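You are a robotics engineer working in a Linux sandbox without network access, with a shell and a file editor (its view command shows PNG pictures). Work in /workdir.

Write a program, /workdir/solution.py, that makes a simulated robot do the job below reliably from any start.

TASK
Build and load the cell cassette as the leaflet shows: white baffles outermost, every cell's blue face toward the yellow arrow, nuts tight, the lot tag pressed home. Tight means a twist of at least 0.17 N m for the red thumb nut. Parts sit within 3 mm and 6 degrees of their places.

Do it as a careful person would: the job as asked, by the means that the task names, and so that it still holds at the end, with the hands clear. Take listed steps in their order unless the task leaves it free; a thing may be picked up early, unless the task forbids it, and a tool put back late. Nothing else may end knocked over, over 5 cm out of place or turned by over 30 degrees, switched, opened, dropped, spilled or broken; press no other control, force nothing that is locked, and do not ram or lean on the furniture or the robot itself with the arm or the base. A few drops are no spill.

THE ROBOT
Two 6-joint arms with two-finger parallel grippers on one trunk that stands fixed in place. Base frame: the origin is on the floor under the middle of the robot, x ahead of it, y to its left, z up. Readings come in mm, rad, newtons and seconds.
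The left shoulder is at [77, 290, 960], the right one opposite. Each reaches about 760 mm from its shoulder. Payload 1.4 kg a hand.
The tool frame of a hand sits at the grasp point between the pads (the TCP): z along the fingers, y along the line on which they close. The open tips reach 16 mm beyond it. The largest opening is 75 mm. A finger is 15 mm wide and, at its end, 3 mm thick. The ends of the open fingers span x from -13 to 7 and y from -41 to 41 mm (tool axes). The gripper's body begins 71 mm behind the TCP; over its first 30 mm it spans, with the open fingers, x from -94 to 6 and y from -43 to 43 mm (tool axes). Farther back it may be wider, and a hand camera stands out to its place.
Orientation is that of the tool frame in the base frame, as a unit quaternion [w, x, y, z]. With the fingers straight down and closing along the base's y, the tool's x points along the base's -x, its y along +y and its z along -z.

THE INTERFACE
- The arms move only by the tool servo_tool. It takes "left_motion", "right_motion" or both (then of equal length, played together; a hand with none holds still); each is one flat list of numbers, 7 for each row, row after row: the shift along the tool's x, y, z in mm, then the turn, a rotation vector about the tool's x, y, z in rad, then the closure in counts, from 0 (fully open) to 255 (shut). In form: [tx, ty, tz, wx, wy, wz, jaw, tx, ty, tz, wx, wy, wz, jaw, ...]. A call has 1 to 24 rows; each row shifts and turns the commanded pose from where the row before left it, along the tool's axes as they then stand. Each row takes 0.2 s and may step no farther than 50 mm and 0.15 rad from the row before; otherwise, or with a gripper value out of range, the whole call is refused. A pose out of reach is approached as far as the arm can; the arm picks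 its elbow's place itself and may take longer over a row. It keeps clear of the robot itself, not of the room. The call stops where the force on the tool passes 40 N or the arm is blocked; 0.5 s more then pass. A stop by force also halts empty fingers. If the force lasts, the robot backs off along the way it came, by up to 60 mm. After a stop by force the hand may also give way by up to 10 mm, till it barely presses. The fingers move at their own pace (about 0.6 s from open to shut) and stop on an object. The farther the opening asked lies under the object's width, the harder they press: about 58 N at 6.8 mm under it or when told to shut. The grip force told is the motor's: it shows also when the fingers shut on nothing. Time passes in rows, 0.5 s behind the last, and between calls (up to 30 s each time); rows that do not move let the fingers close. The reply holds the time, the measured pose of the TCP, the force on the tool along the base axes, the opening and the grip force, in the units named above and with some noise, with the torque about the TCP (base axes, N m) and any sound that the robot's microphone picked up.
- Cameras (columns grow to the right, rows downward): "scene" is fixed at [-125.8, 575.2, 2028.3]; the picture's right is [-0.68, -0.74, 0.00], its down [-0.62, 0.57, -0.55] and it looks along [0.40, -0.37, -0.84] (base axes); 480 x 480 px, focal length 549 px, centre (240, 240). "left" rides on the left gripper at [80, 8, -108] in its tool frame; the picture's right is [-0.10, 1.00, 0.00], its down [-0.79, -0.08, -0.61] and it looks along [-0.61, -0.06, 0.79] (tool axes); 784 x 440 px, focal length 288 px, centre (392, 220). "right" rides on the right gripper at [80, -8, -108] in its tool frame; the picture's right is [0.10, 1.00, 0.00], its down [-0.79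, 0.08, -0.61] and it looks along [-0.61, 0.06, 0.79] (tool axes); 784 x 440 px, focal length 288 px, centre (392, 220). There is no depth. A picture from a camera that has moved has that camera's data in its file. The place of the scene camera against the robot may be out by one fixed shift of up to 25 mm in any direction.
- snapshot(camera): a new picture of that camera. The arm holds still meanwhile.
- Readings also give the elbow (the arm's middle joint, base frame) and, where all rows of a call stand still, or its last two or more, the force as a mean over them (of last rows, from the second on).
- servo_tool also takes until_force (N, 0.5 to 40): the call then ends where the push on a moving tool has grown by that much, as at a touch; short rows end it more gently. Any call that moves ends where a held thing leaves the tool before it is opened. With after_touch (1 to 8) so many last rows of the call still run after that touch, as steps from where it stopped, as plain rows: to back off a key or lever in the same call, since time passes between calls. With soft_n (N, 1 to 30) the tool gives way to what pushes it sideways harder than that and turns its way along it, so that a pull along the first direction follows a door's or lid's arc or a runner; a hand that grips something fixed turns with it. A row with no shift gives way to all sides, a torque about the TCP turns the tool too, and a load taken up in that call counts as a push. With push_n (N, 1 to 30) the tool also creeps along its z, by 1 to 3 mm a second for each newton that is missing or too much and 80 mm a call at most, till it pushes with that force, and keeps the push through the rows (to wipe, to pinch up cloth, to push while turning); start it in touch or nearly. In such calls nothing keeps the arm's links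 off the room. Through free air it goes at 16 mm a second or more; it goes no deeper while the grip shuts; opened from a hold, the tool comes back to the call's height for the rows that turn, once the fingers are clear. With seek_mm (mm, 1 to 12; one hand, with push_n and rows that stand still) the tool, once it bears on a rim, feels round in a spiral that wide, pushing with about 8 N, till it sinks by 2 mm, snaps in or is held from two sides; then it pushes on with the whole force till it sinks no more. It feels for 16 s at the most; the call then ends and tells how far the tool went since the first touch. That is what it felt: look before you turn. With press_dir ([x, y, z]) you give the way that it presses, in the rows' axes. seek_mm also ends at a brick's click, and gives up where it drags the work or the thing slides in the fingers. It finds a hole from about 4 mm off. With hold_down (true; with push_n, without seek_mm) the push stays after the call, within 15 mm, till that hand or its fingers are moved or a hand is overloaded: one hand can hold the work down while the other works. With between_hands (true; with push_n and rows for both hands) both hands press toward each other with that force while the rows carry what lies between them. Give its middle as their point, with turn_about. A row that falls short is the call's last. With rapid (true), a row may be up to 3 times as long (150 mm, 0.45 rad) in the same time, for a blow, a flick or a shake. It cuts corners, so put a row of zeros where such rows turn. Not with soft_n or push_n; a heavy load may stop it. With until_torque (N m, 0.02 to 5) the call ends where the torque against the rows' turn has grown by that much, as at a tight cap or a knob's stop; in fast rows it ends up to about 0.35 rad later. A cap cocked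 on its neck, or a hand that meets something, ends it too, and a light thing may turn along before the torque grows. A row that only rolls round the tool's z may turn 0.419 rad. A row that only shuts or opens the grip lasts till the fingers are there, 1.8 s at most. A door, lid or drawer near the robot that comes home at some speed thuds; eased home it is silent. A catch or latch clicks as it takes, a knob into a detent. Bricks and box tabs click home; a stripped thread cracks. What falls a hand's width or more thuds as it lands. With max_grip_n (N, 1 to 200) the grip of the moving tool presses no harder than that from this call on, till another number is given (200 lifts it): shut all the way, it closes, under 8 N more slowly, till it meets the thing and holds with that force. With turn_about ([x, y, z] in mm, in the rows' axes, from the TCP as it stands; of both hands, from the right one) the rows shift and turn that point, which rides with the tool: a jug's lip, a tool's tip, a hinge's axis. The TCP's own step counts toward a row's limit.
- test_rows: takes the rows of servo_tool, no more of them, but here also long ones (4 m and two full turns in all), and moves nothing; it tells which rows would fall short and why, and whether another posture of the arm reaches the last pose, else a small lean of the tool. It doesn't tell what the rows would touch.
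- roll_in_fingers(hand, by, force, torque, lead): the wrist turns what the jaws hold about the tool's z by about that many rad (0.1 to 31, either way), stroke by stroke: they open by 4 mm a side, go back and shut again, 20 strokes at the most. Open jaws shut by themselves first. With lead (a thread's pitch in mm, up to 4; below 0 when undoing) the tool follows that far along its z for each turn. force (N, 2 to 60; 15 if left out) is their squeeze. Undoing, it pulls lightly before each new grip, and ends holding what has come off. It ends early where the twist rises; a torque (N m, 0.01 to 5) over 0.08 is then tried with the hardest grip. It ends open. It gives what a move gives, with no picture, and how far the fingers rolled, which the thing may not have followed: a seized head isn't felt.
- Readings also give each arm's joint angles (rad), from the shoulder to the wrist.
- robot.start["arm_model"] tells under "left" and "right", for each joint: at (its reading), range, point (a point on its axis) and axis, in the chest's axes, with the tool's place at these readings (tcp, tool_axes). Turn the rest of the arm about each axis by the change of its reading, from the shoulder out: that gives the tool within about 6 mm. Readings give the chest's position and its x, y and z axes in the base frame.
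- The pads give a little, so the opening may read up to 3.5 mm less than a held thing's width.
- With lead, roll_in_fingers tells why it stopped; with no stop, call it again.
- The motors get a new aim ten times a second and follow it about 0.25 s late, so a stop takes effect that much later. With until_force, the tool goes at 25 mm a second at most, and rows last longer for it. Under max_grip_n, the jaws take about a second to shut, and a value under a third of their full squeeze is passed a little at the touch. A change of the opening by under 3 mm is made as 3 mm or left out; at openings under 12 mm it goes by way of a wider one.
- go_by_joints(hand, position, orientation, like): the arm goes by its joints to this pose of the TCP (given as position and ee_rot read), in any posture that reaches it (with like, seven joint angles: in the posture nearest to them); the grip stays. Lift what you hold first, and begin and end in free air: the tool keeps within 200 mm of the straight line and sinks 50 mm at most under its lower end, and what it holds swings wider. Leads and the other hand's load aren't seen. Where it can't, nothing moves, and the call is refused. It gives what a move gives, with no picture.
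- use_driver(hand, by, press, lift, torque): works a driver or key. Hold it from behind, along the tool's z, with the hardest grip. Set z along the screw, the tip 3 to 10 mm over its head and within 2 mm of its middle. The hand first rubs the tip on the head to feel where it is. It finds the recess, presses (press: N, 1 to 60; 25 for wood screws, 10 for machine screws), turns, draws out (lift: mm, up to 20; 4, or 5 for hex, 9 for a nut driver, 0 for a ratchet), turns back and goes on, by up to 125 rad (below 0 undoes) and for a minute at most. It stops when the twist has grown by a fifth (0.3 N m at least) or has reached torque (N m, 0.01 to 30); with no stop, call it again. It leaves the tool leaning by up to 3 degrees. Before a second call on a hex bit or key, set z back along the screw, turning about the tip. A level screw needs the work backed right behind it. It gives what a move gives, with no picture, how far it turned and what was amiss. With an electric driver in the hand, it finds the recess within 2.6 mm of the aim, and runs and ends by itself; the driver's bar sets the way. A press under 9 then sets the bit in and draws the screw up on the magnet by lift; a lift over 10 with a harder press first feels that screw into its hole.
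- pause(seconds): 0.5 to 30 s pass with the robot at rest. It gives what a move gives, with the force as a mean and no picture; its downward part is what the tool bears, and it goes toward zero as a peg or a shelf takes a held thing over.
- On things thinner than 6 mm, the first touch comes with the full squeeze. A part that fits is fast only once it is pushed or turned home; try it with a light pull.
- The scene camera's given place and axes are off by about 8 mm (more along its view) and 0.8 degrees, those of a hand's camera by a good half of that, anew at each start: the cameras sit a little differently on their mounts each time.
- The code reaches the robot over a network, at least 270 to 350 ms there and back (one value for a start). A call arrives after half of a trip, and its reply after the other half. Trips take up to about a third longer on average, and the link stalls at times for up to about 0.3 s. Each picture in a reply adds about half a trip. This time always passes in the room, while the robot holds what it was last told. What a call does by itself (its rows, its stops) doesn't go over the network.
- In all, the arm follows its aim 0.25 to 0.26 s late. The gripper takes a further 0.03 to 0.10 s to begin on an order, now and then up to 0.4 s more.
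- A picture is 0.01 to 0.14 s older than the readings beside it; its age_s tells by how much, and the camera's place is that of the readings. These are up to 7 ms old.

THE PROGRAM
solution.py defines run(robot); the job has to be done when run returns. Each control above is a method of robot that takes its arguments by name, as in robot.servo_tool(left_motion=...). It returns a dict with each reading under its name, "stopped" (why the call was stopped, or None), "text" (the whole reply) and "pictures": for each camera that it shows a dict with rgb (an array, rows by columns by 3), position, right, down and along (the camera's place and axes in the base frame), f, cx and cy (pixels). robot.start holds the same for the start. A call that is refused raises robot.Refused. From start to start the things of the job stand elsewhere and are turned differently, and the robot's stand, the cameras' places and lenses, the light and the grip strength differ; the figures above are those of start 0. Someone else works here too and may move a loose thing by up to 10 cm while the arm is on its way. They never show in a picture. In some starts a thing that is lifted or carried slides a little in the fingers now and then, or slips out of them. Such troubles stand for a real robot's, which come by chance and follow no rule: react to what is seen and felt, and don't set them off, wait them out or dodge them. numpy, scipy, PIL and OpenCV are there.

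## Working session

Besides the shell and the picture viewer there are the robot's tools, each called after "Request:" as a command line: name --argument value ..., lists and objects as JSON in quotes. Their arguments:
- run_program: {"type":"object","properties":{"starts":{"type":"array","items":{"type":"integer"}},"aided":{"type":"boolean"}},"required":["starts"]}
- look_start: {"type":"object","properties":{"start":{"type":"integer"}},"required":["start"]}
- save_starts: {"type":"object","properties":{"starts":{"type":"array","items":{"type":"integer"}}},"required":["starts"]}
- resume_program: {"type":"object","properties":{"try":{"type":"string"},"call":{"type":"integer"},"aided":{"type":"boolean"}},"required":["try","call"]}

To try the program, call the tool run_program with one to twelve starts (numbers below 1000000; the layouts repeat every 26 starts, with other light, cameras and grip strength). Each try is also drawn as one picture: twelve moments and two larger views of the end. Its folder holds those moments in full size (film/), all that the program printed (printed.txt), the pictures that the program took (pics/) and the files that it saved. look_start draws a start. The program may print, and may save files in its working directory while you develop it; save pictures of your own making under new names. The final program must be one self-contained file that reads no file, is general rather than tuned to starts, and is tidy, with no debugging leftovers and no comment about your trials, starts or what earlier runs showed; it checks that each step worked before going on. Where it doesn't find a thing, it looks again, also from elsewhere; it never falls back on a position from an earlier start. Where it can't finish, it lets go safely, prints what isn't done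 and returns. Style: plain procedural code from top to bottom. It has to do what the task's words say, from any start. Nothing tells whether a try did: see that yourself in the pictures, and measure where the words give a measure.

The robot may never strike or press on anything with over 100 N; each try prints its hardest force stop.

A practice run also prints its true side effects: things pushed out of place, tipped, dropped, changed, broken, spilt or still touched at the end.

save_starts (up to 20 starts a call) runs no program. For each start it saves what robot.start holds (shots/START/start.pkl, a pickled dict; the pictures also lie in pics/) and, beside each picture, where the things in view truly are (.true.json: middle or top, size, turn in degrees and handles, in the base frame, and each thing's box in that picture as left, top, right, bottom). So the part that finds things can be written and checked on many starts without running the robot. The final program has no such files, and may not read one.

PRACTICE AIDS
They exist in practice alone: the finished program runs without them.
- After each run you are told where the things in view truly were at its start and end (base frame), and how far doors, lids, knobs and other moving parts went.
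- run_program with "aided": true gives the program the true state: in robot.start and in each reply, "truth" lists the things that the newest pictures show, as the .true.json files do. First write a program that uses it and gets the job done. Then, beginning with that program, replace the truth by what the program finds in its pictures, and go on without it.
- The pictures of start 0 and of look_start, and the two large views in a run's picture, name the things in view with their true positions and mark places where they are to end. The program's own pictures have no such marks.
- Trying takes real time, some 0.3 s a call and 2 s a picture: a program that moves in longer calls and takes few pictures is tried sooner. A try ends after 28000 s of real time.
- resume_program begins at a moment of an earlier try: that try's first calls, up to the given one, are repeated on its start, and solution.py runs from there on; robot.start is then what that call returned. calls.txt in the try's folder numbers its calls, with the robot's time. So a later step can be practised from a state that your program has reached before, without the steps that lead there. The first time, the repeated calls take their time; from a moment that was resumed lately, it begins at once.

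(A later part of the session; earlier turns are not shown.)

```bash
cd /workdir && cat src/45_find.py src/47_fallen.py
```

```text
# ---------------------------------------------------------------- finding things on the table

def resting(name, rotation):
    """The pose in which a kind of part lies over the origin of a level top, turned like this."""
    points = carry(rotation, np.concatenate(MODELS[name]["solids"]))
    return shift(*-(points.min(0) + points.max(0))[:2] / 2, -points[:, 2].min()) @ rotation


RESTS = {name: [resting(name, turn(axis, angle * DEG)) for angle in angles] for name, axis, angles in (
    ("tag", Y, (90, 180)), ("nut", Y, (0, 40, 90, 180)), ("comb", X, (0, 90, -90, 180)), ("bar", X, (0, 90)),
    ("end plate", Y, (0, 90, -90)), ("cell", Y, (0, 90, -90)), ("baffle", Y, (0, 90, -90)))}
ROUND = ("tag", "nut")
PLATES = [f"cell {k}" for k in range(1, 8)] + ["baffle 1", "baffle 2"]
CONTENTS = {"rack": {name: shift(PITCH * (k - 4), 0, 8) for k, name in enumerate(PLATES)},
            "stand": {"end plate 1": shift(-27, 0, 8), "end plate 2": shift(27, 0, 8)}}
THINGS = ["base", "rack", "stand", "comb 1", "comb 2", "bar", "nut 1", "nut 2", "tag", "block"]
IN_SLOT = spread((0.3, 1.5, 0.2), (0.1, 0.7, 0.3))
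IN_GRIP = spread((1.0, 0.15, 1.0), (0.4, 1.0, 0.4))
SLIP = spread((1.5, 0.25, 1.5), (0.7, 2.3, 0.7))
astray, fallen = set(), set()


def rating(result):
    """The agreement of edges and colours over several things, and the length of their edges in pixels."""
    edges, colours, length = np.array(list(result.values())).T
    return (0.6 * edges + 0.4 * colours) @ length / (length.sum() + 1e-6), length.sum()


def unsettle(view, name, doubt):
    """Allows for a thing having moved in the ways that are open to it, and the camera until it is anchored."""
    if parent[name] is None:
        loosen_on_table(name, 3 * doubt, 1.5 * doubt)
        loosen(name, spread(2, 2) * doubt * (name in fallen))
        loosen(view["hand"], spread(2, 0.4) * min(doubt, 3) * (not view["anchored"]))
    elif parent[name] in HANDS:
        loosen(name, SLIP * doubt, world(parent[name]))
    else:
        loosen(name, spread(1.2, 1.0) * doubt)


def count_teeth(view, name):
    """A comb's edges fit almost as well one tooth off, so the colours round its ends decide."""
    camera, others = world(view["hand"] + " eye"), set(shape) - {name}
    spots = np.array([(x, -4, 7) for x in range(-147, 148, 2)], float)
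    spots = spots[unhidden(name, spots, camera[:3, 3], others)]
    uv = project(view, carry(inverse(camera) @ world(name), spots)).round().astype(int)
    spots, (u, v) = spots[in_picture(view, uv)], uv[in_picture(view, uv)].T
    teal, bare = (view["maps"][8 + COLOURS.index(colour), v, u] == 0 for colour in ("teal", "table"))
    teal &= ~taken_pixels(view, set(shape) - {other for other in others if kind(other) == "comb"})[v, u]
    eye, wrong = carry(inverse(world(name)), camera[:3, 3]), {}
    for step in (0, -PITCH, PITCH):
        covered = behind(shape[name], spots - (step, 0, 0), eye - (step, 0, 0), 0.0)
        wrong[step] = (covered & bare).sum() + (teal & ~covered).sum() + 4 * bool(step)
    note("  tooth", name, list(wrong.values()))
    local[name] = local[name] @ shift(min(wrong, key=wrong.get))


def confirm(view, name):
    """Fits a thing with what it holds, looking farther off while the fit is poor, and keeps a good result.

    A farther fit must be clearly better. Returns whether the thing is there, or None if too little of it shows.
    """
    start, needed, best = remember(), 0.0, None
    for doubt in (0, 1, 4):
        unsettle(view, name, doubt)
        quality, length = rating(fit(view, with_contents(name)))
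        note("  fit", name, doubt, quality, length) if length else 0
        weight = 120 if parent[name] in HANDS else length
        if quality > 0.68 + 0.02 * doubt and length > 25 and weight * (quality - 0.5) > needed:
            needed, best = weight * (quality - 0.47) + 6, remember()
        restore(start)
        if length <= 25 and not doubt:
            return None
        if best and quality > 0.85:
            break
    if best:
        restore(best)
        view["anchored"] |= parent[name] is None and length > 200
        if kind(name) == "comb" and parent[name] != "base":
            count_teeth(view, name)
    return bool(best)


def taken_pixels(view, but):
    """The part of the picture that known things and the hands take up."""
    mask = np.zeros(view["image"].shape[:2], np.uint8)
    for name in set(shape) - set(but):
        for solid in shape[name]["solids"]:
            points = carry(inverse(world(view["hand"] + " eye")) @ world(name), solid)
            if points[:, 2].min() > 5:
                cv2.fillConvexPoly(mask, cv2.convexHull(project(view, points).round().astype(np.int32)), 1)
    return cv2.dilate(mask, np.ones((3, 3))) > 0


def table_points(view, uv, height, camera=None):
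    """Where the rays through these pixels meet the level planes at these heights."""
    camera = world(view["hand"] + " eye") if camera is None else camera
    rays = np.c_[(uv - view["centre"]) / view["f"], np.ones(len(uv))] @ camera[:3, :3].T
    return camera[:3, 3] + rays * ((height - camera[2, 3]) / np.minimum(rays[:, 2], -1e-3))[:, None]


def known_edges(view, but):
    """The part of the picture that the hands and the edges of known things take up."""
    mask = np.zeros(view["image"].shape[:2], np.uint8)
    for name in set(shape) - {but} - astray:
        sample, seen = visible(view, name), inverse(world(view["hand"] + " eye")) @ world(name)
        ends = [project(view, carry(seen, sample["at"] + k * sample["along"])) for k in (-0.5, 0.5)]
        cv2.polylines(mask, list(np.stack(ends, 1).round().astype(np.int32)), False, 1, 3)
    return (mask > 0) | taken_pixels(view, set(shape) - set(family(view["hand"])))


def likely_poses(view, sample, taken, near, within, loose):
    """The few poses near a place in which the samples best explain the free pixels.

    They stand on the table, or if loose, they may also be higher and tilted.
    """
    back, rots, ats = inverse(world(view["hand"] + " eye")), [], []
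    sample, count = thinned(sample, 160), 20000 if loose else 3000
    for colour in np.unique(sample["paint"]):
        pixels = np.argwhere((view["maps"][8 + colour] == 0) & ~taken)[:, ::-1]
        at = table_points(view, pixels, TABLE + sample["at"][:, 2].mean() + 35 * loose)
        usable = (at[:, 0] > 150) & (at[:, 0] < 800) & (abs(at[:, 1]) < 750) & (norm(at[:, :2] - near) < within + 130)
        for to_leaflet, *_ in state["leaflet"] * loose:
            usable &= carry(to_leaflet, table_points(view, pixels, TABLE))[:, 0] < -5
        pixels = pixels[usable]
        if len(pixels) > 5:
            rot = Rotation.from_rotvec(np.outer(rng.uniform(-math.pi, math.pi, count), UP)) \
                * Rotation.from_rotvec(rng.normal(size=(count, 3)) * rng.uniform(0, 0.7 * loose, (count, 1)))
            probes = rot.apply(rng.choice(sample["probes"][sample["paint"] == colour], count))
            rots.append(rot.as_matrix())
            z = TABLE + loose * (rng.uniform(-30, 80, count).clip(0) - (rots[-1][:, 2] @ sample["at"].T).min(1).clip(None, 0))
            ats.append(table_points(view, rng.choice(pixels, count), z + probes[:, 2]) - probes)
    if not rots:
        return []
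    rots, ats = np.concatenate(rots), np.concatenate(ats)
    radius = norm(sample["at"][:, :2]).max()
    size = max(0.06 * radius, 2.5) * (1 + loose)
    for count in (80, 60) * loose + (40, 24, 12, 8, 5):
        score, best = closeness(view, sample, back[:3, :3] @ rots, carry(back, ats), max(1.5, 0.6 * size), taken), []
        score -= 0.005 * (TABLE - ats[:, 2] - (rots[:, 2] @ sample["at"].T).min(1)).clip(0)
        while len(best) < count and score.max() > 0:
            best.append(k := score.argmax())
            score[norm(ats - ats[k]) + 0.7 * radius * norm(rots - rots[k], (1, 2)) < 6 + 0.08 * radius] = 0
        poses = [frame(rots[k], ats[k]) for k in best]
        steps = rng.normal(size=(len(best), 60, 6)) * size * (1, 1, loose, loose / radius, loose / radius, 1 / radius)
        steps[:, 0] = 0
        rots = Rotation.from_rotvec(steps[..., 3:].reshape(-1, 3)).as_matrix() @ np.repeat(rots[best], 60, 0)
        ats = (ats[best, None] + steps[..., :3]).reshape(-1, 3)
        size *= 0.65
    return poses + [pose @ turn(Z, math.pi) for pose in poses[:2]]


def depth_in_others(name):
    """How deep a thing is believed to be in the table or in other things; below zero if it touches none."""
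    points = carry(world(name), shape[name]["skin"])
    depths = [TABLE - points[:, 2].min()]
    others = [(inverse(world(other)), shape[other]["boxes"]) for other in set(shape) - set(family(name)) - astray]
    for back, boxes, *_ in others + state["leaflet"]:
        near = carry(back, points)[:, None]
        depths.append(np.minimum(near - boxes[:, 0], boxes[:, 1] - near).min(-1).max())
    return max(depths)


def stands_free(view, name):
    """The share of bare table among the free pixels just round a thing."""
    outline = taken_pixels(view, set(shape) - set(family(name))).astype(np.uint8)
    ring = (cv2.dilate(outline, np.ones((9, 9))) > cv2.dilate(outline, np.ones((5, 5)))) & ~taken_pixels(view, ())
    return (view["maps"][8 + COLOURS.index("table")][ring] < 1.2).mean() if ring.any() else 0.0


def right_way_up(name):
    """Of the poses in which a part looks the same, takes the one that its grasps are made for."""
    up = world(name)[2]
    if kind(name) in ROUND:
        relabel(name, turn(Z, math.atan2(-up[1], -up[0])))
    elif kind(name) in ("cell", "baffle", "bar") and up[2] < 0:
        relabel(name, shift(z=shape[name]["high"][2]) @ turn(X, math.pi))


def try_pose(view, name, pose, loose, arms):
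    """Fits a thing from a guess at its pose. Returns the quality and the length of its edges that show, in mm.

    A fallen part must show a broad side and rest on something; to that end it is moved along the line of sight.
    """
    eye, extent = view["hand"] + " eye", np.sort(shape[name]["high"] - shape[name]["low"])
    for _ in range(1 + 2 * loose):
        put(name, None, pose, spread(4, 5) * loose)
        tie(name, eye, arms)
        loosen_on_table(name, 4, 500 / norm(extent))
        quality, length = rating(fit(view, with_contents(name)))
        sight, depth = world(eye)[:3, 3] - middle(name), depth_in_others(name) * (name in fallen)
        if abs(depth) < 3 or quality < 0.7:
            break
        pose = shift(*sight / norm(sight) * np.clip(depth, -20, 20)) @ world(name)
    scale = norm(sight) / view["f"]
    if name in fallen:
        area = taken_pixels(view, set(shape) - {name}).sum() * scale ** 2
        quality *= area > 0.4 * extent[1] * extent[2] and -norm(sight) / 30 < depth < norm(sight) / 50
    return quality, length * scale


def find(view, name, within=np.inf):
    """Searches the picture for a thing on the table, with what it holds, this far from where it was.

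    A part that has fallen may lie on any side, and also on top of other things.
    """
    known, memory, holder = name in shape, remember(), parent.get(name)
    if not known:
        add(name, None, np.eye(4))
        for part, pose in CONTENTS.get(name, {}).items():
            add(part, name, pose, IN_SLOT)
    names, before, facing = with_contents(name), world(name)[:2, 3], world(name)[:3, 0] * known
    rests = RESTS[kind(name)] if name in fallen or name == "tag" else [np.eye(4)]
    parent[name] = None
    fresh, best, arms = remember(), (0.0, None), arm_jacobians()
    for loose in (False, True)[:1 + (name in fallen)]:
        restore(fresh)
        local[name] = shift(z=-5000)
        taken = known_edges(view, name) if loose else taken_pixels(view, names)
        for rest in rests:
            restore(fresh)
            local[name] = rest
            sample = gathered(np.eye(4), {n: exposed(n, (0, 0, 1e6), names) for n in names})
            sample["paint"][sample["paint"] == COLOURS.index("grey")] = COLOURS.index("white")
            for pose in likely_poses(view, sample, taken, before, within, loose):
                if norm(before - pose[:2, 3]) > within:
                    continue
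                restore(fresh)
                quality, length = try_pose(view, name, pose @ rest, loose, arms)
                share, free = length / norm(sample["along"]).sum(), 0.7 if loose else stands_free(view, name)
                note("find", name, loose, middle(name), quality, share, free)
                score = quality + 0.3 * free + 0.2 * min(share, 1) + 0.01 * world(name)[:3, 0] @ facing
                if quality > 0.8 and share > 0.45 and free > 0.65 and score > best[0]:
                    best = score, remember()
    if best[1]:
        restore(best[1])
        right_way_up(name)
    elif known:
        parent[name] = holder
        restore(memory)
    else:
        restore(fresh)
        for n in names:
            del shape[n]
    return bool(best[1])


def with_contents(name):
    return [name] + [n for n in family(name) if n != name]


def take_in(view):
    """Sets the camera by the known things in its picture, the clearest first. Returns what was confirmed."""
    roots = [name for name in shape if parent[name] is None and name not in astray]
    eye = world(view["hand"] + " eye")[:3, 3]
    roots.sort(key=lambda name: -len(visible(view, name)["at"]) / norm(world(name)[:3, 3] - eye))
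    return {name: confirm(view, name) for name in roots}


def white_feet(view):
    """Where something white that is no part seems to stand on the table, as the leaflet does."""
    white = (view["maps"][8 + COLOURS.index("white")] == 0) & ~taken_pixels(view, ())
    white = cv2.morphologyEx(white.astype(np.uint8), cv2.MORPH_OPEN, np.ones((5, 5))) > 0
    feet = table_points(view, np.argwhere(white & (view["maps"][8 + COLOURS.index("table")] < 4))[:, ::-1], TABLE)
    return feet[(feet[:, 0] > 560) & (feet[:, 0] < 900) & (abs(feet[:, 1]) < 450), :2]


def count_blue(view):
    """For both faces of the plate in each slot of the rack: how many spots look blue, and how many show."""
    tally, camera = np.zeros((9, 2, 2)), world(view["hand"] + " eye")
    eye = carry(inverse(world("rack")), camera[:3, 3])
    for slot, (face, k) in itertools.product(range(9), enumerate((-1, 1))):
        spots = np.array(list(itertools.product([PITCH * (slot - 4) + 4.5 * k], range(-54, 55, 9), range(30, 67, 4))))
        if (eye - spots[0])[0] * k > 0.2 * norm(eye - spots[0]):
            spots = spots[unhidden("rack", spots, camera[:3, 3], shape)]
            uv = project(view, carry(inverse(camera) @ world("rack"), spots)).round().astype(int)
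            u, v = uv[in_picture(view, uv)].T
            tally[slot, face] = (view["maps"][8 + COLOURS.index("blue"), v, u] < 1.2).sum(), len(u)
    return tally


def sort_plates(tally):
    """The seven plates with a blue face are the cells. Returns whether the colours were clear."""
    blue = tally[..., 0] / (tally[..., 1] + 5)
    order = np.argsort(-blue.max(1))
    note("blue", blue.T.ravel())
    for name, slot in zip(PLATES, order):
        put(name, "rack", shift(PITCH * (slot - 4), 0, 8) @ turn(Z, math.pi * blue[slot].argmax()), IN_SLOT)
    return blue[order[6]].max() > 2 * blue[order[7]].max() + 0.1


# ---------------------------------------------------------------- finding a part that has fallen

def over_table(points):
    """Which points are over the work area or near it, and not at the leaflet or behind it."""
    usable = on_safe_table(points[..., None, :2], 130)
    for back, _, low, high in state["leaflet"]:
        ahead, aside, _ = np.moveaxis(carry(back, points), -1, 0)
        usable &= (ahead < -12) | (aside < low[1] - 60) | (aside > high[1] + 60)
    return usable


def depth_map(view):
    """For every second pixel: how far ahead of the camera known things are; zero where the room beyond the table shows."""
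    pixels = np.mgrid[:view["image"].shape[1]:2, :view["image"].shape[0]:2].T
    rays = np.dstack([(pixels - view["centre"]) / view["f"], np.ones(pixels.shape[:2])])
    depth = np.full(pixels.shape[:2], np.inf)
    for name in set(shape) - astray:
        camera = inverse(world(name)) @ world(view["hand"] + " eye")
        for solid, planes in zip(shape[name]["solids"], shape[name]["planes"]):
            corners = (project(view, carry(inverse(camera), solid)) / 2).astype(int).clip(0)
            window = tuple(map(slice, corners.min(0)[::-1], corners.max(0)[::-1] + 1))
            rate = rays[window] @ (planes[:, :3] @ camera[:3, :3]).T
            t = -(planes @ camera[:, 3]) / rate
            near, far = np.where(rate < 0, t, 0).max(-1).clip(0), np.where(rate > 0, t, np.inf).min(-1)
            depth[window] = np.minimum(depth[window], np.where(near < far, near, np.inf))
    beyond = ~over_table(table_points(view, pixels.reshape(-1, 2), TABLE)).reshape(depth.shape)
    return np.where(beyond & np.isinf(depth), 0, depth)


def unexplained(view):
    """A record of a picture with the camera's pose, in which the edges that known things explain count for less."""
    back, known = inverse(world(view["hand"] + " eye")), np.zeros(view["maps"][:8].shape, np.uint8)
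    sample = gathered(inverse(back), {name: visible(view, name) for name in set(shape) - astray})
    lines = np.stack([project(view, sample["at"] + k * sample["along"]) for k in (-0.5, 0.5)], 1).round().astype(np.int32)
    for k, mask in enumerate(known):
        cv2.polylines(mask, list(lines[directions(sample["at"], sample["along"]) == k]), False, 1, 3)
    edges = view["maps"][:8] == 0
    edges &= ~(edges & (known > 0)).any(0)
    maps = view["maps"].astype(np.float16)
    maps[:8] = np.minimum([distances(mask) for mask in edges], maps[:8] + 1.2)
    return dict(view, back=back, maps=maps, depth=depth_map(view), free=distances(edges.any(0)) < 12)


def coloured_edges(name, count):
    """So many edge samples of a part, each with one coloured face beside it."""
    body = shape[name]
    i, j = rng.permutation(np.argwhere(body["paint"] >= 0))[:count].T
    return {"at": body["at"][i], "along": body["along"][i], "probes": body["probes"][i, j], "paint": body["paint"][i, j],
            "normal": body["normals"][i, j], "other": body["normals"][i, 1 - j] * body["smooth"][i, None]}


def look_of(sample, rots):
    """The colours of the samples at many rotations: pale faces look white from above and grey from the side."""
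    white, grey = COLOURS.index("white"), COLOURS.index("grey")
    return np.where(np.isin(sample["paint"], (white, grey)),
                    np.where(rots[:, 2] @ sample["normal"].T > 0.6, white, grey), sample["paint"])


def support(record, sample, rots, ats, blur):
    """For many poses of a part: the share of its samples that should show in a record, and the share that do."""
    paint, eye = look_of(sample, rots), np.einsum("kji,kj->ki", rots, inverse(record["back"])[:3, 3] - ats)
    facing, beyond = (eye @ sample[key].T - (sample[key] * sample["at"]).sum(1) for key in ("normal", "other"))
    rots, ats = (record["back"][:3, :3] @ rots).transpose(0, 2, 1), carry(record["back"], ats)[:, None]
    points, blur = sample["at"] @ rots + ats, np.maximum(1.3, blur * record["f"] / norm(ats))
    shown, met = (facing > 0.1 * norm(eye)[:, None]) & (beyond <= 0), 1.0
    for where, layer in ((points, directions(points, sample["along"] @ rots)), (sample["probes"] @ rots + ats, 8 + paint)):
        uv = project(record, where).round().astype(int)
        shown &= in_picture(record, uv)
        u, v = uv[..., 0] * shown, uv[..., 1] * shown
        shown &= where[..., 2] < record["depth"][v // 2, u // 2] + 1
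        met = met / (1 + (record["maps"][layer, v, u] / blur) ** 2)
    return shown.mean(1), (shown * met).mean(1)


def plausible(name, rots, ats, within):
    """Which of many poses of a part are over the table and this near its last place."""
    points = rng.choice(shape[name]["at"], 20) @ rots.swapaxes(1, 2) + ats[:, None]
    return over_table(points).all(1) & (norm(points.mean(1) - middle(name)) < within) & (points[..., 2].min(1) > TABLE - 8)


def guesses(record, name, count):
    """Random poses of a part over the table in which it would show its colour beside an unexplained edge."""
    sample, rests = coloured_edges(name, 200), np.array(RESTS[kind(name)])[:, :3, :3]
    rots = (Rotation.from_rotvec(np.outer(rng.uniform(-math.pi, math.pi, count), UP))
            * Rotation.from_rotvec(rng.normal(size=(count, 3)) * rng.uniform(-0.2, 0.7, (count, 1)).clip(0))
            ).as_matrix() @ rng.choice(rests, count)
    k = (rots[:, 2] @ sample["normal"].T + rng.uniform(size=(count, 200))).argmax(1)
    paint, probes = look_of(sample, rots)[np.arange(count), k], np.einsum("kij,kj->ki", rots, sample["probes"][k])
    heights = TABLE + rng.uniform(-40, 90, count).clip(0) - (rots[:, 2] @ sample["at"].T).min(1) + probes[:, 2]
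    ats = np.full((count, 3), np.nan)
    for colour in np.unique(paint):
        pixels = np.argwhere((record["maps"][8 + colour] == 0) & record["free"])[:, ::-1]
        if len(pixels):
            spots = table_points(record, pixels, TABLE + 30, inverse(record["back"]))
            weights = 1 / (100 + norm(spots - middle(name))) ** 3
            pixels = rng.choice(pixels, (paint == colour).sum(), p=weights / weights.sum())
            ats[paint == colour] = table_points(record, pixels, heights[paint == colour], inverse(record["back"]))
    return rots, ats - probes


def locate(name, records):
    """Searches several pictures at once for a part in any pose. Returns whether two or more agree on it."""
    rots, ats = map(np.concatenate, zip(*(guesses(record, name, 40000 // len(records)) for record in records)))
    centre = (shape[name]["low"] + shape[name]["high"]) / 2
    radius = norm(shape[name]["high"] - centre)
    size = 4 + 0.07 * radius
    for count in (150, 100, 60, 40, 24, 12, 6, 3, 1):
        usable = plausible(name, rots, ats, 900 if kind(name) in ROUND else 120 + 30 * len(records))
        if not usable.any():
            return False
        rots, ats, sample = rots[usable], ats[usable], coloured_edges(name, 100 if count > 50 else 300)
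        shown, met = np.array([support(record, sample, rots, ats, 0.5 * size) for record in records]).swapaxes(0, 1)
        score, best = (met - 0.25 * shown).sum(0), []
        for _ in range(count):
            best.append(k := score.argmax())
            score[norm(ats - ats[k]) + 0.7 * radius * norm(rots - rots[k], (1, 2)) < 1.5 * size] = -np.inf
        steps = rng.normal(size=(count, 50, 6)) * size * rng.uniform(size=(count, 50, 1)) / np.repeat((1, radius), 3)
        steps[:, 0] = 0
        moved = Rotation.from_rotvec(steps[..., 3:].reshape(-1, 3)).as_matrix() @ np.repeat(rots[best], 50, 0)
        rots, ats = moved, ((ats + rots @ centre)[best, None] + steps[..., :3]).reshape(-1, 3) - moved @ centre
        size *= 0.78
    shown, met = shown[:, k], met[:, k]
    note("LOCATE", name, ats[0] + rots[0] @ centre, rots[0][2], shown, met / (shown + 1e-6))
    if ((shown > 0.3 * shown.max()) & (met > 0.4 * shown)).sum() < 2 or met.sum() < 0.4 * shown.sum():
        return False
    put(name, None, frame(rots[0], ats[0]), spread(2, 2))
    right_way_up(name)
    return True
```

```bash
cd /workdir && cat src/50_motion.py src/55_survey.py
```

```text
# ---------------------------------------------------------------- moving the arms

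PLAY = np.array([5.5, 13, 6, 6, 8, 6]) / 1000
DROOP_LIMIT = np.array([30, 50, 80, 60, 40, 40]) / 1000
STIFFNESS = np.array([80, 80, 80, 10, 10, 10]) * 1000.0
aim, meant, taut, droop, closure, opening, held = {}, {}, {}, {}, {}, {}, {}
heard = []


def read_pose(reply, hand):
    w, x, y, z = reply[hand + "_ee_rot"]
    return frame(Rotation.from_quat([x, y, z, w]).as_matrix(), reply[hand + "_position"])


def read(reply):
    state["reply"] = reply
    heard.extend(line for line in reply["text"].splitlines() if line.startswith("heard"))
    for hand in HANDS:
        set_joints(hand, backward(hand, read_pose(reply, hand)))
        opening[hand] = reply[hand + "_grip_width"]
        set_opening(hand, opening[hand])


def lose_aim(hand):
    """Takes the commanded pose to be where the hand is, as after a stop."""
    aim[hand], meant[hand] = forward(hand, joints[hand]), joints[hand]
    taut[hand], droop[hand] = np.zeros(6), np.zeros(6)


def stride(a, b):
    """The length of a step between two poses, a turn counting as an arc of 300 mm radius."""
    step = untwist(inverse(a) @ b)
    return max(norm(step[:3]), 300 * norm(step[3:]))


def between(a, b, count):
    """Poses on the straight way from a to b, ending with b."""
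    step = untwist(inverse(a) @ b)
    return [a @ twist(step * (k + 1) / count) for k in range(count)]


def send(robot, hand, poses, **options):
    """Plays commanded poses. Raises LookupError if the hand meets something or loses what it holds."""
    rows = []
    for goal in poses:
        for pose in between(aim[hand], goal, int(stride(aim[hand], goal) / 44) + 1):
            rows += untwist(inverse(aim[hand]) @ pose).tolist() + [closure[hand]]
            aim[hand] = pose
    for first in range(0, len(rows), 24 * 7):
        read(robot.servo_tool(**{hand + "_motion": rows[first:first + 24 * 7]}, **options))
        short = "out of reach" in state["reply"]["text"] and stride(aim[hand], forward(hand, joints[hand])) > 25
        if short or state["reply"]["stopped"]:
            lose_aim(hand)
            raise LookupError(state["reply"]["stopped"] or "out of reach")


def rest(robot, hand):
    send(robot, hand, [aim[hand]])


def densified(way, step=0.03):
    pieces = [np.linspace(a, b, int(abs(b - a).max() / step) + 2)[1:] for a, b in zip(way, way[1:])]
    return np.concatenate([way[:1]] + pieces)


def led(hand, q):
    """The pose to command for these joints: each is led by its friction play, the way it moves."""
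    moves = (q - meant[hand]) * taut[hand] > 0
    moves |= abs(q - meant[hand]) > 0.002
    taut[hand], meant[hand] = np.where(moves, np.sign(q - meant[hand]), taut[hand]), np.where(moves, q, meant[hand])
    return forward(hand, meant[hand] + taut[hand] * PLAY + droop[hand])


def joints_in_reach(hand, tool):
    """The joints for one or many poses of the TCP. Raises LookupError if the arm cannot take them all."""
    q = joints_for(hand, np.array(tool))
    if leeway(q).min() < min(-0.06, leeway(meant[hand]) - 0.01):
        raise LookupError("out of reach")
    return q


def follow(robot, hand, path, pace=26.0):
    """Moves a hand along a joint path, easing in and out, at most pace mm a row."""
    way = densified(np.array([meant[hand], *path]))
    tools = [forward(hand, q) for q in way]
    steps = [stride(a, b) for a, b in zip(tools, tools[1:])]
    length = np.cumsum(np.r_[0, np.maximum(steps, 200 * abs(np.diff(way, axis=0)).max(1)) + 1e-9])
    progress = np.cumsum([0.4] + [1] * math.ceil(length[-1] / pace) + [0.4])
    rows = [np.interp(progress / progress[-1] * length[-1], length, column) for column in way.T]
    send(robot, hand, [led(hand, q) for q in np.transpose(rows)])


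def straight(hand, start, end):
    """The joint path that takes the TCP along a straight line between two true poses."""
    return list(joints_in_reach(hand, between(start, end, int(stride(start, end) / 10) + 1)))


def slide(robot, hand, pose, pace=10.0):
    follow(robot, hand, straight(hand, true_tool(hand, meant[hand]) @ local[hand], pose), pace)


def learn_droop(hand, share=1.0):
    """What the joints miss in free air is made up for in the next move. Returns what is too large for that."""
    miss = untwist(inverse(forward(hand, joints[hand])) @ forward(hand, meant[hand]))
    miss[3:] -= miss[3:].clip(-0.002, 0.002) / 2
    wanted = droop[hand] + share * (backward(hand, forward(hand, joints[hand]) @ twist(miss)) - joints[hand])
    droop[hand] = wanted.clip(-DROOP_LIMIT, DROOP_LIMIT)
    return wanted - droop[hand]


def arrive(robot, hand, pose, within=0.5, tries=4):
    """Comes to a pose from a short run-up above it, so that friction acts on each joint as before.

    This is repeated until the readings say that the TCP is there.
    """
    end = joints_in_reach(hand, pose)
    run_up = end - joints_for(hand, shift(z=8) @ pose)
    run_up = np.where(run_up < 0, -1, 1) * abs(run_up).clip(0.012, 0.04)
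    for _ in range(tries):
        back = [led(hand, q) for q in np.linspace(meant[hand], end - run_up, 3)[1:]]
        send(robot, hand, back + [led(hand, end - run_up * k) for k in (1, 0.7, 0.4, 0.15, 0, 0)])
        learn_droop(hand, 0.6)
        miss = untwist(inverse(world(hand)) @ pose)
        note("arrive", hand, miss * (1, 1, 1, 1e3, 1e3, 1e3))
        if norm(miss[:3]) < within and norm(miss[3:]) < within / 150 + 0.003:
            return


def wind_up(hand, force, torque):
    """By how much the soft joints must be led for the TCP to exert this force and torque (N mm)."""
    tool = true_tool(hand, joints[hand])
    slopes = [untwist(inverse(tool) @ true_tool(hand, joints[hand] + e)) / 1e-4 for e in np.eye(6) * 1e-4]
    return slopes @ (np.array([force, torque]) @ tool[:3, :3]).ravel() / STIFFNESS


def bear(robot, hand, force=(0, 0, 0), torque=(0, 0, 0)):
    """Lets the hand exert a force and torque where it stands; with neither, it goes slack.

    If much of the force is missing afterwards, the robot has let go of the command.
    """
    lead = wind_up(hand, force, torque)
    share = 0.36 / max(0.36, abs(lead).max())
    follow(robot, hand, [joints[hand] + share * lead], 10)
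    rest(robot, hand)
    if norm(state["reply"][hand + "_ft_force"]) < share * norm(force) - 13:
        lose_aim(hand)
        raise LookupError("the arm gave way")


def counts(width):
    return float(np.clip(255 * (1 - width / 75), 0, 255))


def set_jaws(robot, hand, width, **options):
    closure[hand] = counts(width)
    send(robot, hand, [aim[hand]] * 2, **options)


# ---------------------------------------------------------------- keeping clear

CHEST = np.array([[(-200, -490, 775), (175, 490, 865)], [(-20, 225, 850), (140, 375, 1060)],
                  [(-20, -375, 850), (140, -225, 1060)]], float)


def obstacle(pose, boxes):
    return inverse(pose), boxes, boxes.min((0, 1)) - 25, boxes.max((0, 1)) + 25


def obstacles(hand, ignored=()):
    """All that a hand must not run into: the things, the robot's chest and the leaflet."""
    room = [obstacle(world(name), shape[name]["boxes"]) for name in shape
            if hand not in lineage(name) and name not in ignored]
    return room + state["leaflet"] + [obstacle(np.eye(4), CHEST)]


def hand_points(hand, width, parts):
    """Points on these parts of a hand at this opening, in the tool's frame."""
    set_opening(hand, width)
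    points = [carry(inverse(world(hand)) @ world(name), shape[name]["skin"]) for name in parts]
    set_opening(hand, opening[hand])
    return np.concatenate(points)


def gap(points, room):
    """The least distance of the points from the table and the obstacles, up to 25 mm."""
    least = min(25.0, points[:, 2].min() - TABLE)
    mean = (points.min(0) + points.max(0)) / 2
    radius = norm(points.max(0) - mean)
    for back, boxes, low, high in room:
        centre = carry(back, mean)
        if norm(centre - centre.clip(low, high)) < radius:
            near = carry(back, points)
            near = near[((near > low) & (near < high)).all(1), None]
            if len(near):
                least = min(least, norm(near - near.clip(boxes[:, 0], boxes[:, 1])).min())
    return least


def route(hand, end):
    """The shortest of some arched joint paths that keeps clear of the room, else the clearest."""
    start, room = joints[hand], obstacles(hand)
    points = hand_points(hand, opening[hand], family(hand))
    ends = [true_tool(hand, q) for q in (start, end)]
    gaps = [gap(carry(pose, points), room) for pose in ends]
    best = -np.inf, None
    for rise, fold in ((0, 0), (0.08, 0), (0.16, 0), (0.1, 0.4), (0.27, 0), (0.22, 0.4), (0.4, 0.2), (0.3, 0.8)):
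        arch = np.array([0, -rise - fold * 0.55, fold, rise - fold * 0.45, 0, 0])
        way = [(q + arch).clip(np.minimum(LOWEST, q), np.maximum(HIGHEST, q)) for q in (start, end)] + [end]
        spare = 0.0
        for q in densified(np.array([start] + way), 0.05):
            pose = true_tool(hand, q)
            needed = min([18.0] + [g - 2 + 0.2 * norm(pose[:3, 3] - e[:3, 3]) for g, e in zip(gaps, ends)])
            spare = min(spare, gap(carry(pose, points), room) - needed)
            if spare <= best[0]:
                break
        if spare > best[0]:
            best = spare, way
        if spare == 0:
            break
    if best[0] < 0:
        note("tight route", hand, best[0])
    return best[1]


def elbow_room(hand, q):
    """How far, seen from above, an arm at these joints stays from the other arm."""
    lines = []
    for arm, at in ((hand, q), (OTHER[hand], joints[OTHER[hand]])):
        wrist, *ends = carry(forward(arm, at), [(-44, 0, -166), (0, 0, 0), (70, 0, -110)])[:, :2]
        lines.append(np.r_[np.linspace((60, 300 * SIDE[arm]), wrist, 10), ends])
    return norm(lines[0][:, None] - lines[1]).min()


def mirrored(hand, x, y, z, azimuth, lean):
    return tool_at(x, y * SIDE[hand], z, azimuth * SIDE[hand] * DEG, lean * DEG)


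def park(robot, hand):
    """Takes a hand out to its own side, unless it is there."""
    pose = mirrored(hand, 330, 460, 970, 0, 5)
    if stride(world(hand), pose) > 60:
        follow(robot, hand, route(hand, joints_for(hand, pose)))


def needs_room(hand, end):
    """Whether the other arm is in the way of a move to these joints."""
    return min(elbow_room(hand, q) for q in np.linspace(joints[hand], end, 8)) < 170


def travel(robot, hand, pose):
    """Takes a hand to a pose in free air; an empty other hand makes way. A large miss there is put down to the aim."""
    end = joints_in_reach(hand, pose)
    if needs_room(hand, end) and OTHER[hand] not in held:
        park(robot, OTHER[hand])
    follow(robot, hand, route(hand, end))
    aim[hand] = forward(hand, backward(hand, aim[hand]) - learn_droop(hand))


# ---------------------------------------------------------------- looking round

LOOKOUTS = [(270, 90, 980, -10, 5), (450, 180, 980, -5, 25), (300, 340, 990, 0, 5), (400, 480, 980, -10, 20)]


def picture(robot, hand):
    """A picture of a hand's camera, taken again if the arm was still moving, with the hand and its opening."""
    for _ in range(3):
        shot = robot.snapshot(camera=hand)["pictures"][hand]
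        if stride(camera_pose(hand, shot) @ inverse(listed_mount[hand]), forward(hand, joints[hand])) < 3:
            break
        note("RETAKE", stride(camera_pose(hand, shot) @ inverse(listed_mount[hand]), forward(hand, joints[hand])))
        rest(robot, hand)
    return hand, shot, opening[hand]


def near_lookout(hand, lookout, scatter):
    poses = [mirrored(hand, *lookout + d * scatter) for d in rng.uniform(-1, 1, (20, 5)) * (30, 70, 15, 25, 8)]
    return next((pose for pose in poses if leeway(joints_for(hand, pose)) > 0), mirrored(hand, *lookout))


def fit_fingers(view):
    """Finds a camera's mount from the open fingers in its picture: the best of several fits."""
    start, results = remember(), []
    for _ in range(4):
        restore(start)
        results.append((rating(fit(view, [view["hand"] + " finger a", view["hand"] + " finger b"]))[0], remember()))
    restore(max(results, key=lambda result: result[0])[1])
    note("fingers", view["hand"], [round(float(r[0]), 2) for r in results])


def wake(robot):
    """Sets up both arms and their cameras."""
    for hand in HANDS:
        tool, first = read_pose(robot.start, hand), robot.start["pictures"][hand]
        listed_shift[hand] = first["position"] - carry(tool, (80, 8 * SIDE[hand], -108))
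        listed_mount[hand] = inverse(tool) @ camera_pose(hand, first)
        add_hand(hand)
    read(robot.start)
    for hand in HANDS:
        lose_aim(hand)
        closure[hand] = 0.0
        fit_fingers(make_view(hand, robot.start["pictures"][hand], opening[hand]))


def find_missing(view):
    take_in(view)
    for name in THINGS:
        if name not in shape and (name == "base" or "base" in shape):
            find(view, name)


def place_leaflet(feet):
    """The leaflet as obstacles: it leans back from the longest straight row of its feet."""
    strips = [feet[abs(feet[:, 1] - y) < 10] for y in range(-440, 441, 20)]
    row = np.array([np.median(strip, 0) @ (1, 1j) for strip in strips if len(strip) > 12])
    rows = [row[abs(((row - a) * abs(b - a) / (b - a)).imag) < 5] for a, b in itertools.combinations(row, 2)]
    if not rows:
        return []
    a, *_, b = max(rows, key=len)
    return [obstacle(on_table(a.real, a.imag, np.angle(b - a) - math.pi / 2) @ turn(Y, 0.2),
                     np.array([[(-3, -20, 0), (120, abs(b - a) + 20, 400)]]))]


def review(shots):
    """Fits the pictures once more, now that the errors of the arms are roughly known."""
    recentre()
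    feet, tally = [np.zeros((0, 2))], np.zeros((9, 2, 2))
    for shot in shots:
        view = make_view(*shot)
        if any(take_in(view).values()):
            feet.append(white_feet(view))
            tally += count_blue(view)
        trace(view, "review")
    read(state["reply"])
    state["leaflet"] = place_leaflet(np.concatenate(feet))
    return sort_plates(tally)


def level(name, pose):
    """The level frame on the table under a thing, whose x runs along its longest side."""
    sides = pose[:2, :3] * (shape[name]["high"] - shape[name]["low"])
    return on_table(*pose[:2, 3], math.atan2(*sides[::-1, norm(sides, 0).argmax()]))


def footprint(name, poses, margin=0.0):
    """The four corners of the patch of table that a thing covers, with all it holds, at one or many like poses."""
    first = poses.reshape(-1, 4, 4)[0]
    rest = inverse(level(name, first)) @ first
    points = np.concatenate([carry(rest @ inverse(world(name)) @ world(part), np.concatenate(shape[part]["solids"]))
                             for part in family(name)])
    (x0, y0, _), (x1, y1, _) = points.min(0) - margin, points.max(0) + margin
    corners = np.array([(x0, y0, 0, 1), (x1, y0, 0, 1), (x1, y1, 0, 1), (x0, y1, 0, 1)])
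    return np.swapaxes(poses @ inverse(rest) @ corners.T, -1, -2)[..., :2]


def survey(robot):
    """Looks over the table with both hands, and again from other places while something is missing.

    The patch that the things span, and a hand's width at its sides, is noted as safe table.
    """
    shots = []
    for attempt, hand in itertools.product(range(4), HANDS):
        park(robot, OTHER[hand])
        set_jaws(robot, hand, 0)
        for lookout in LOOKOUTS:
            travel(robot, hand, near_lookout(hand, lookout, attempt > 0))
            shots.append(picture(robot, hand))
            find_missing(make_view(*shots[-1]))
            if len(shots) >= 2 * len(LOOKOUTS) and all(name in shape for name in THINGS) and review(shots):
                corners = np.concatenate([footprint(name, world(name)) for name in THINGS])
                state["table"], state["rack"] = (corners.min(0) - (0, 80), corners.max(0) + (0, 80)), world("rack")
                return
    raise RuntimeError("not found: " + (", ".join(name for name in THINGS if name not in shape) or "seven blue faces"))
```

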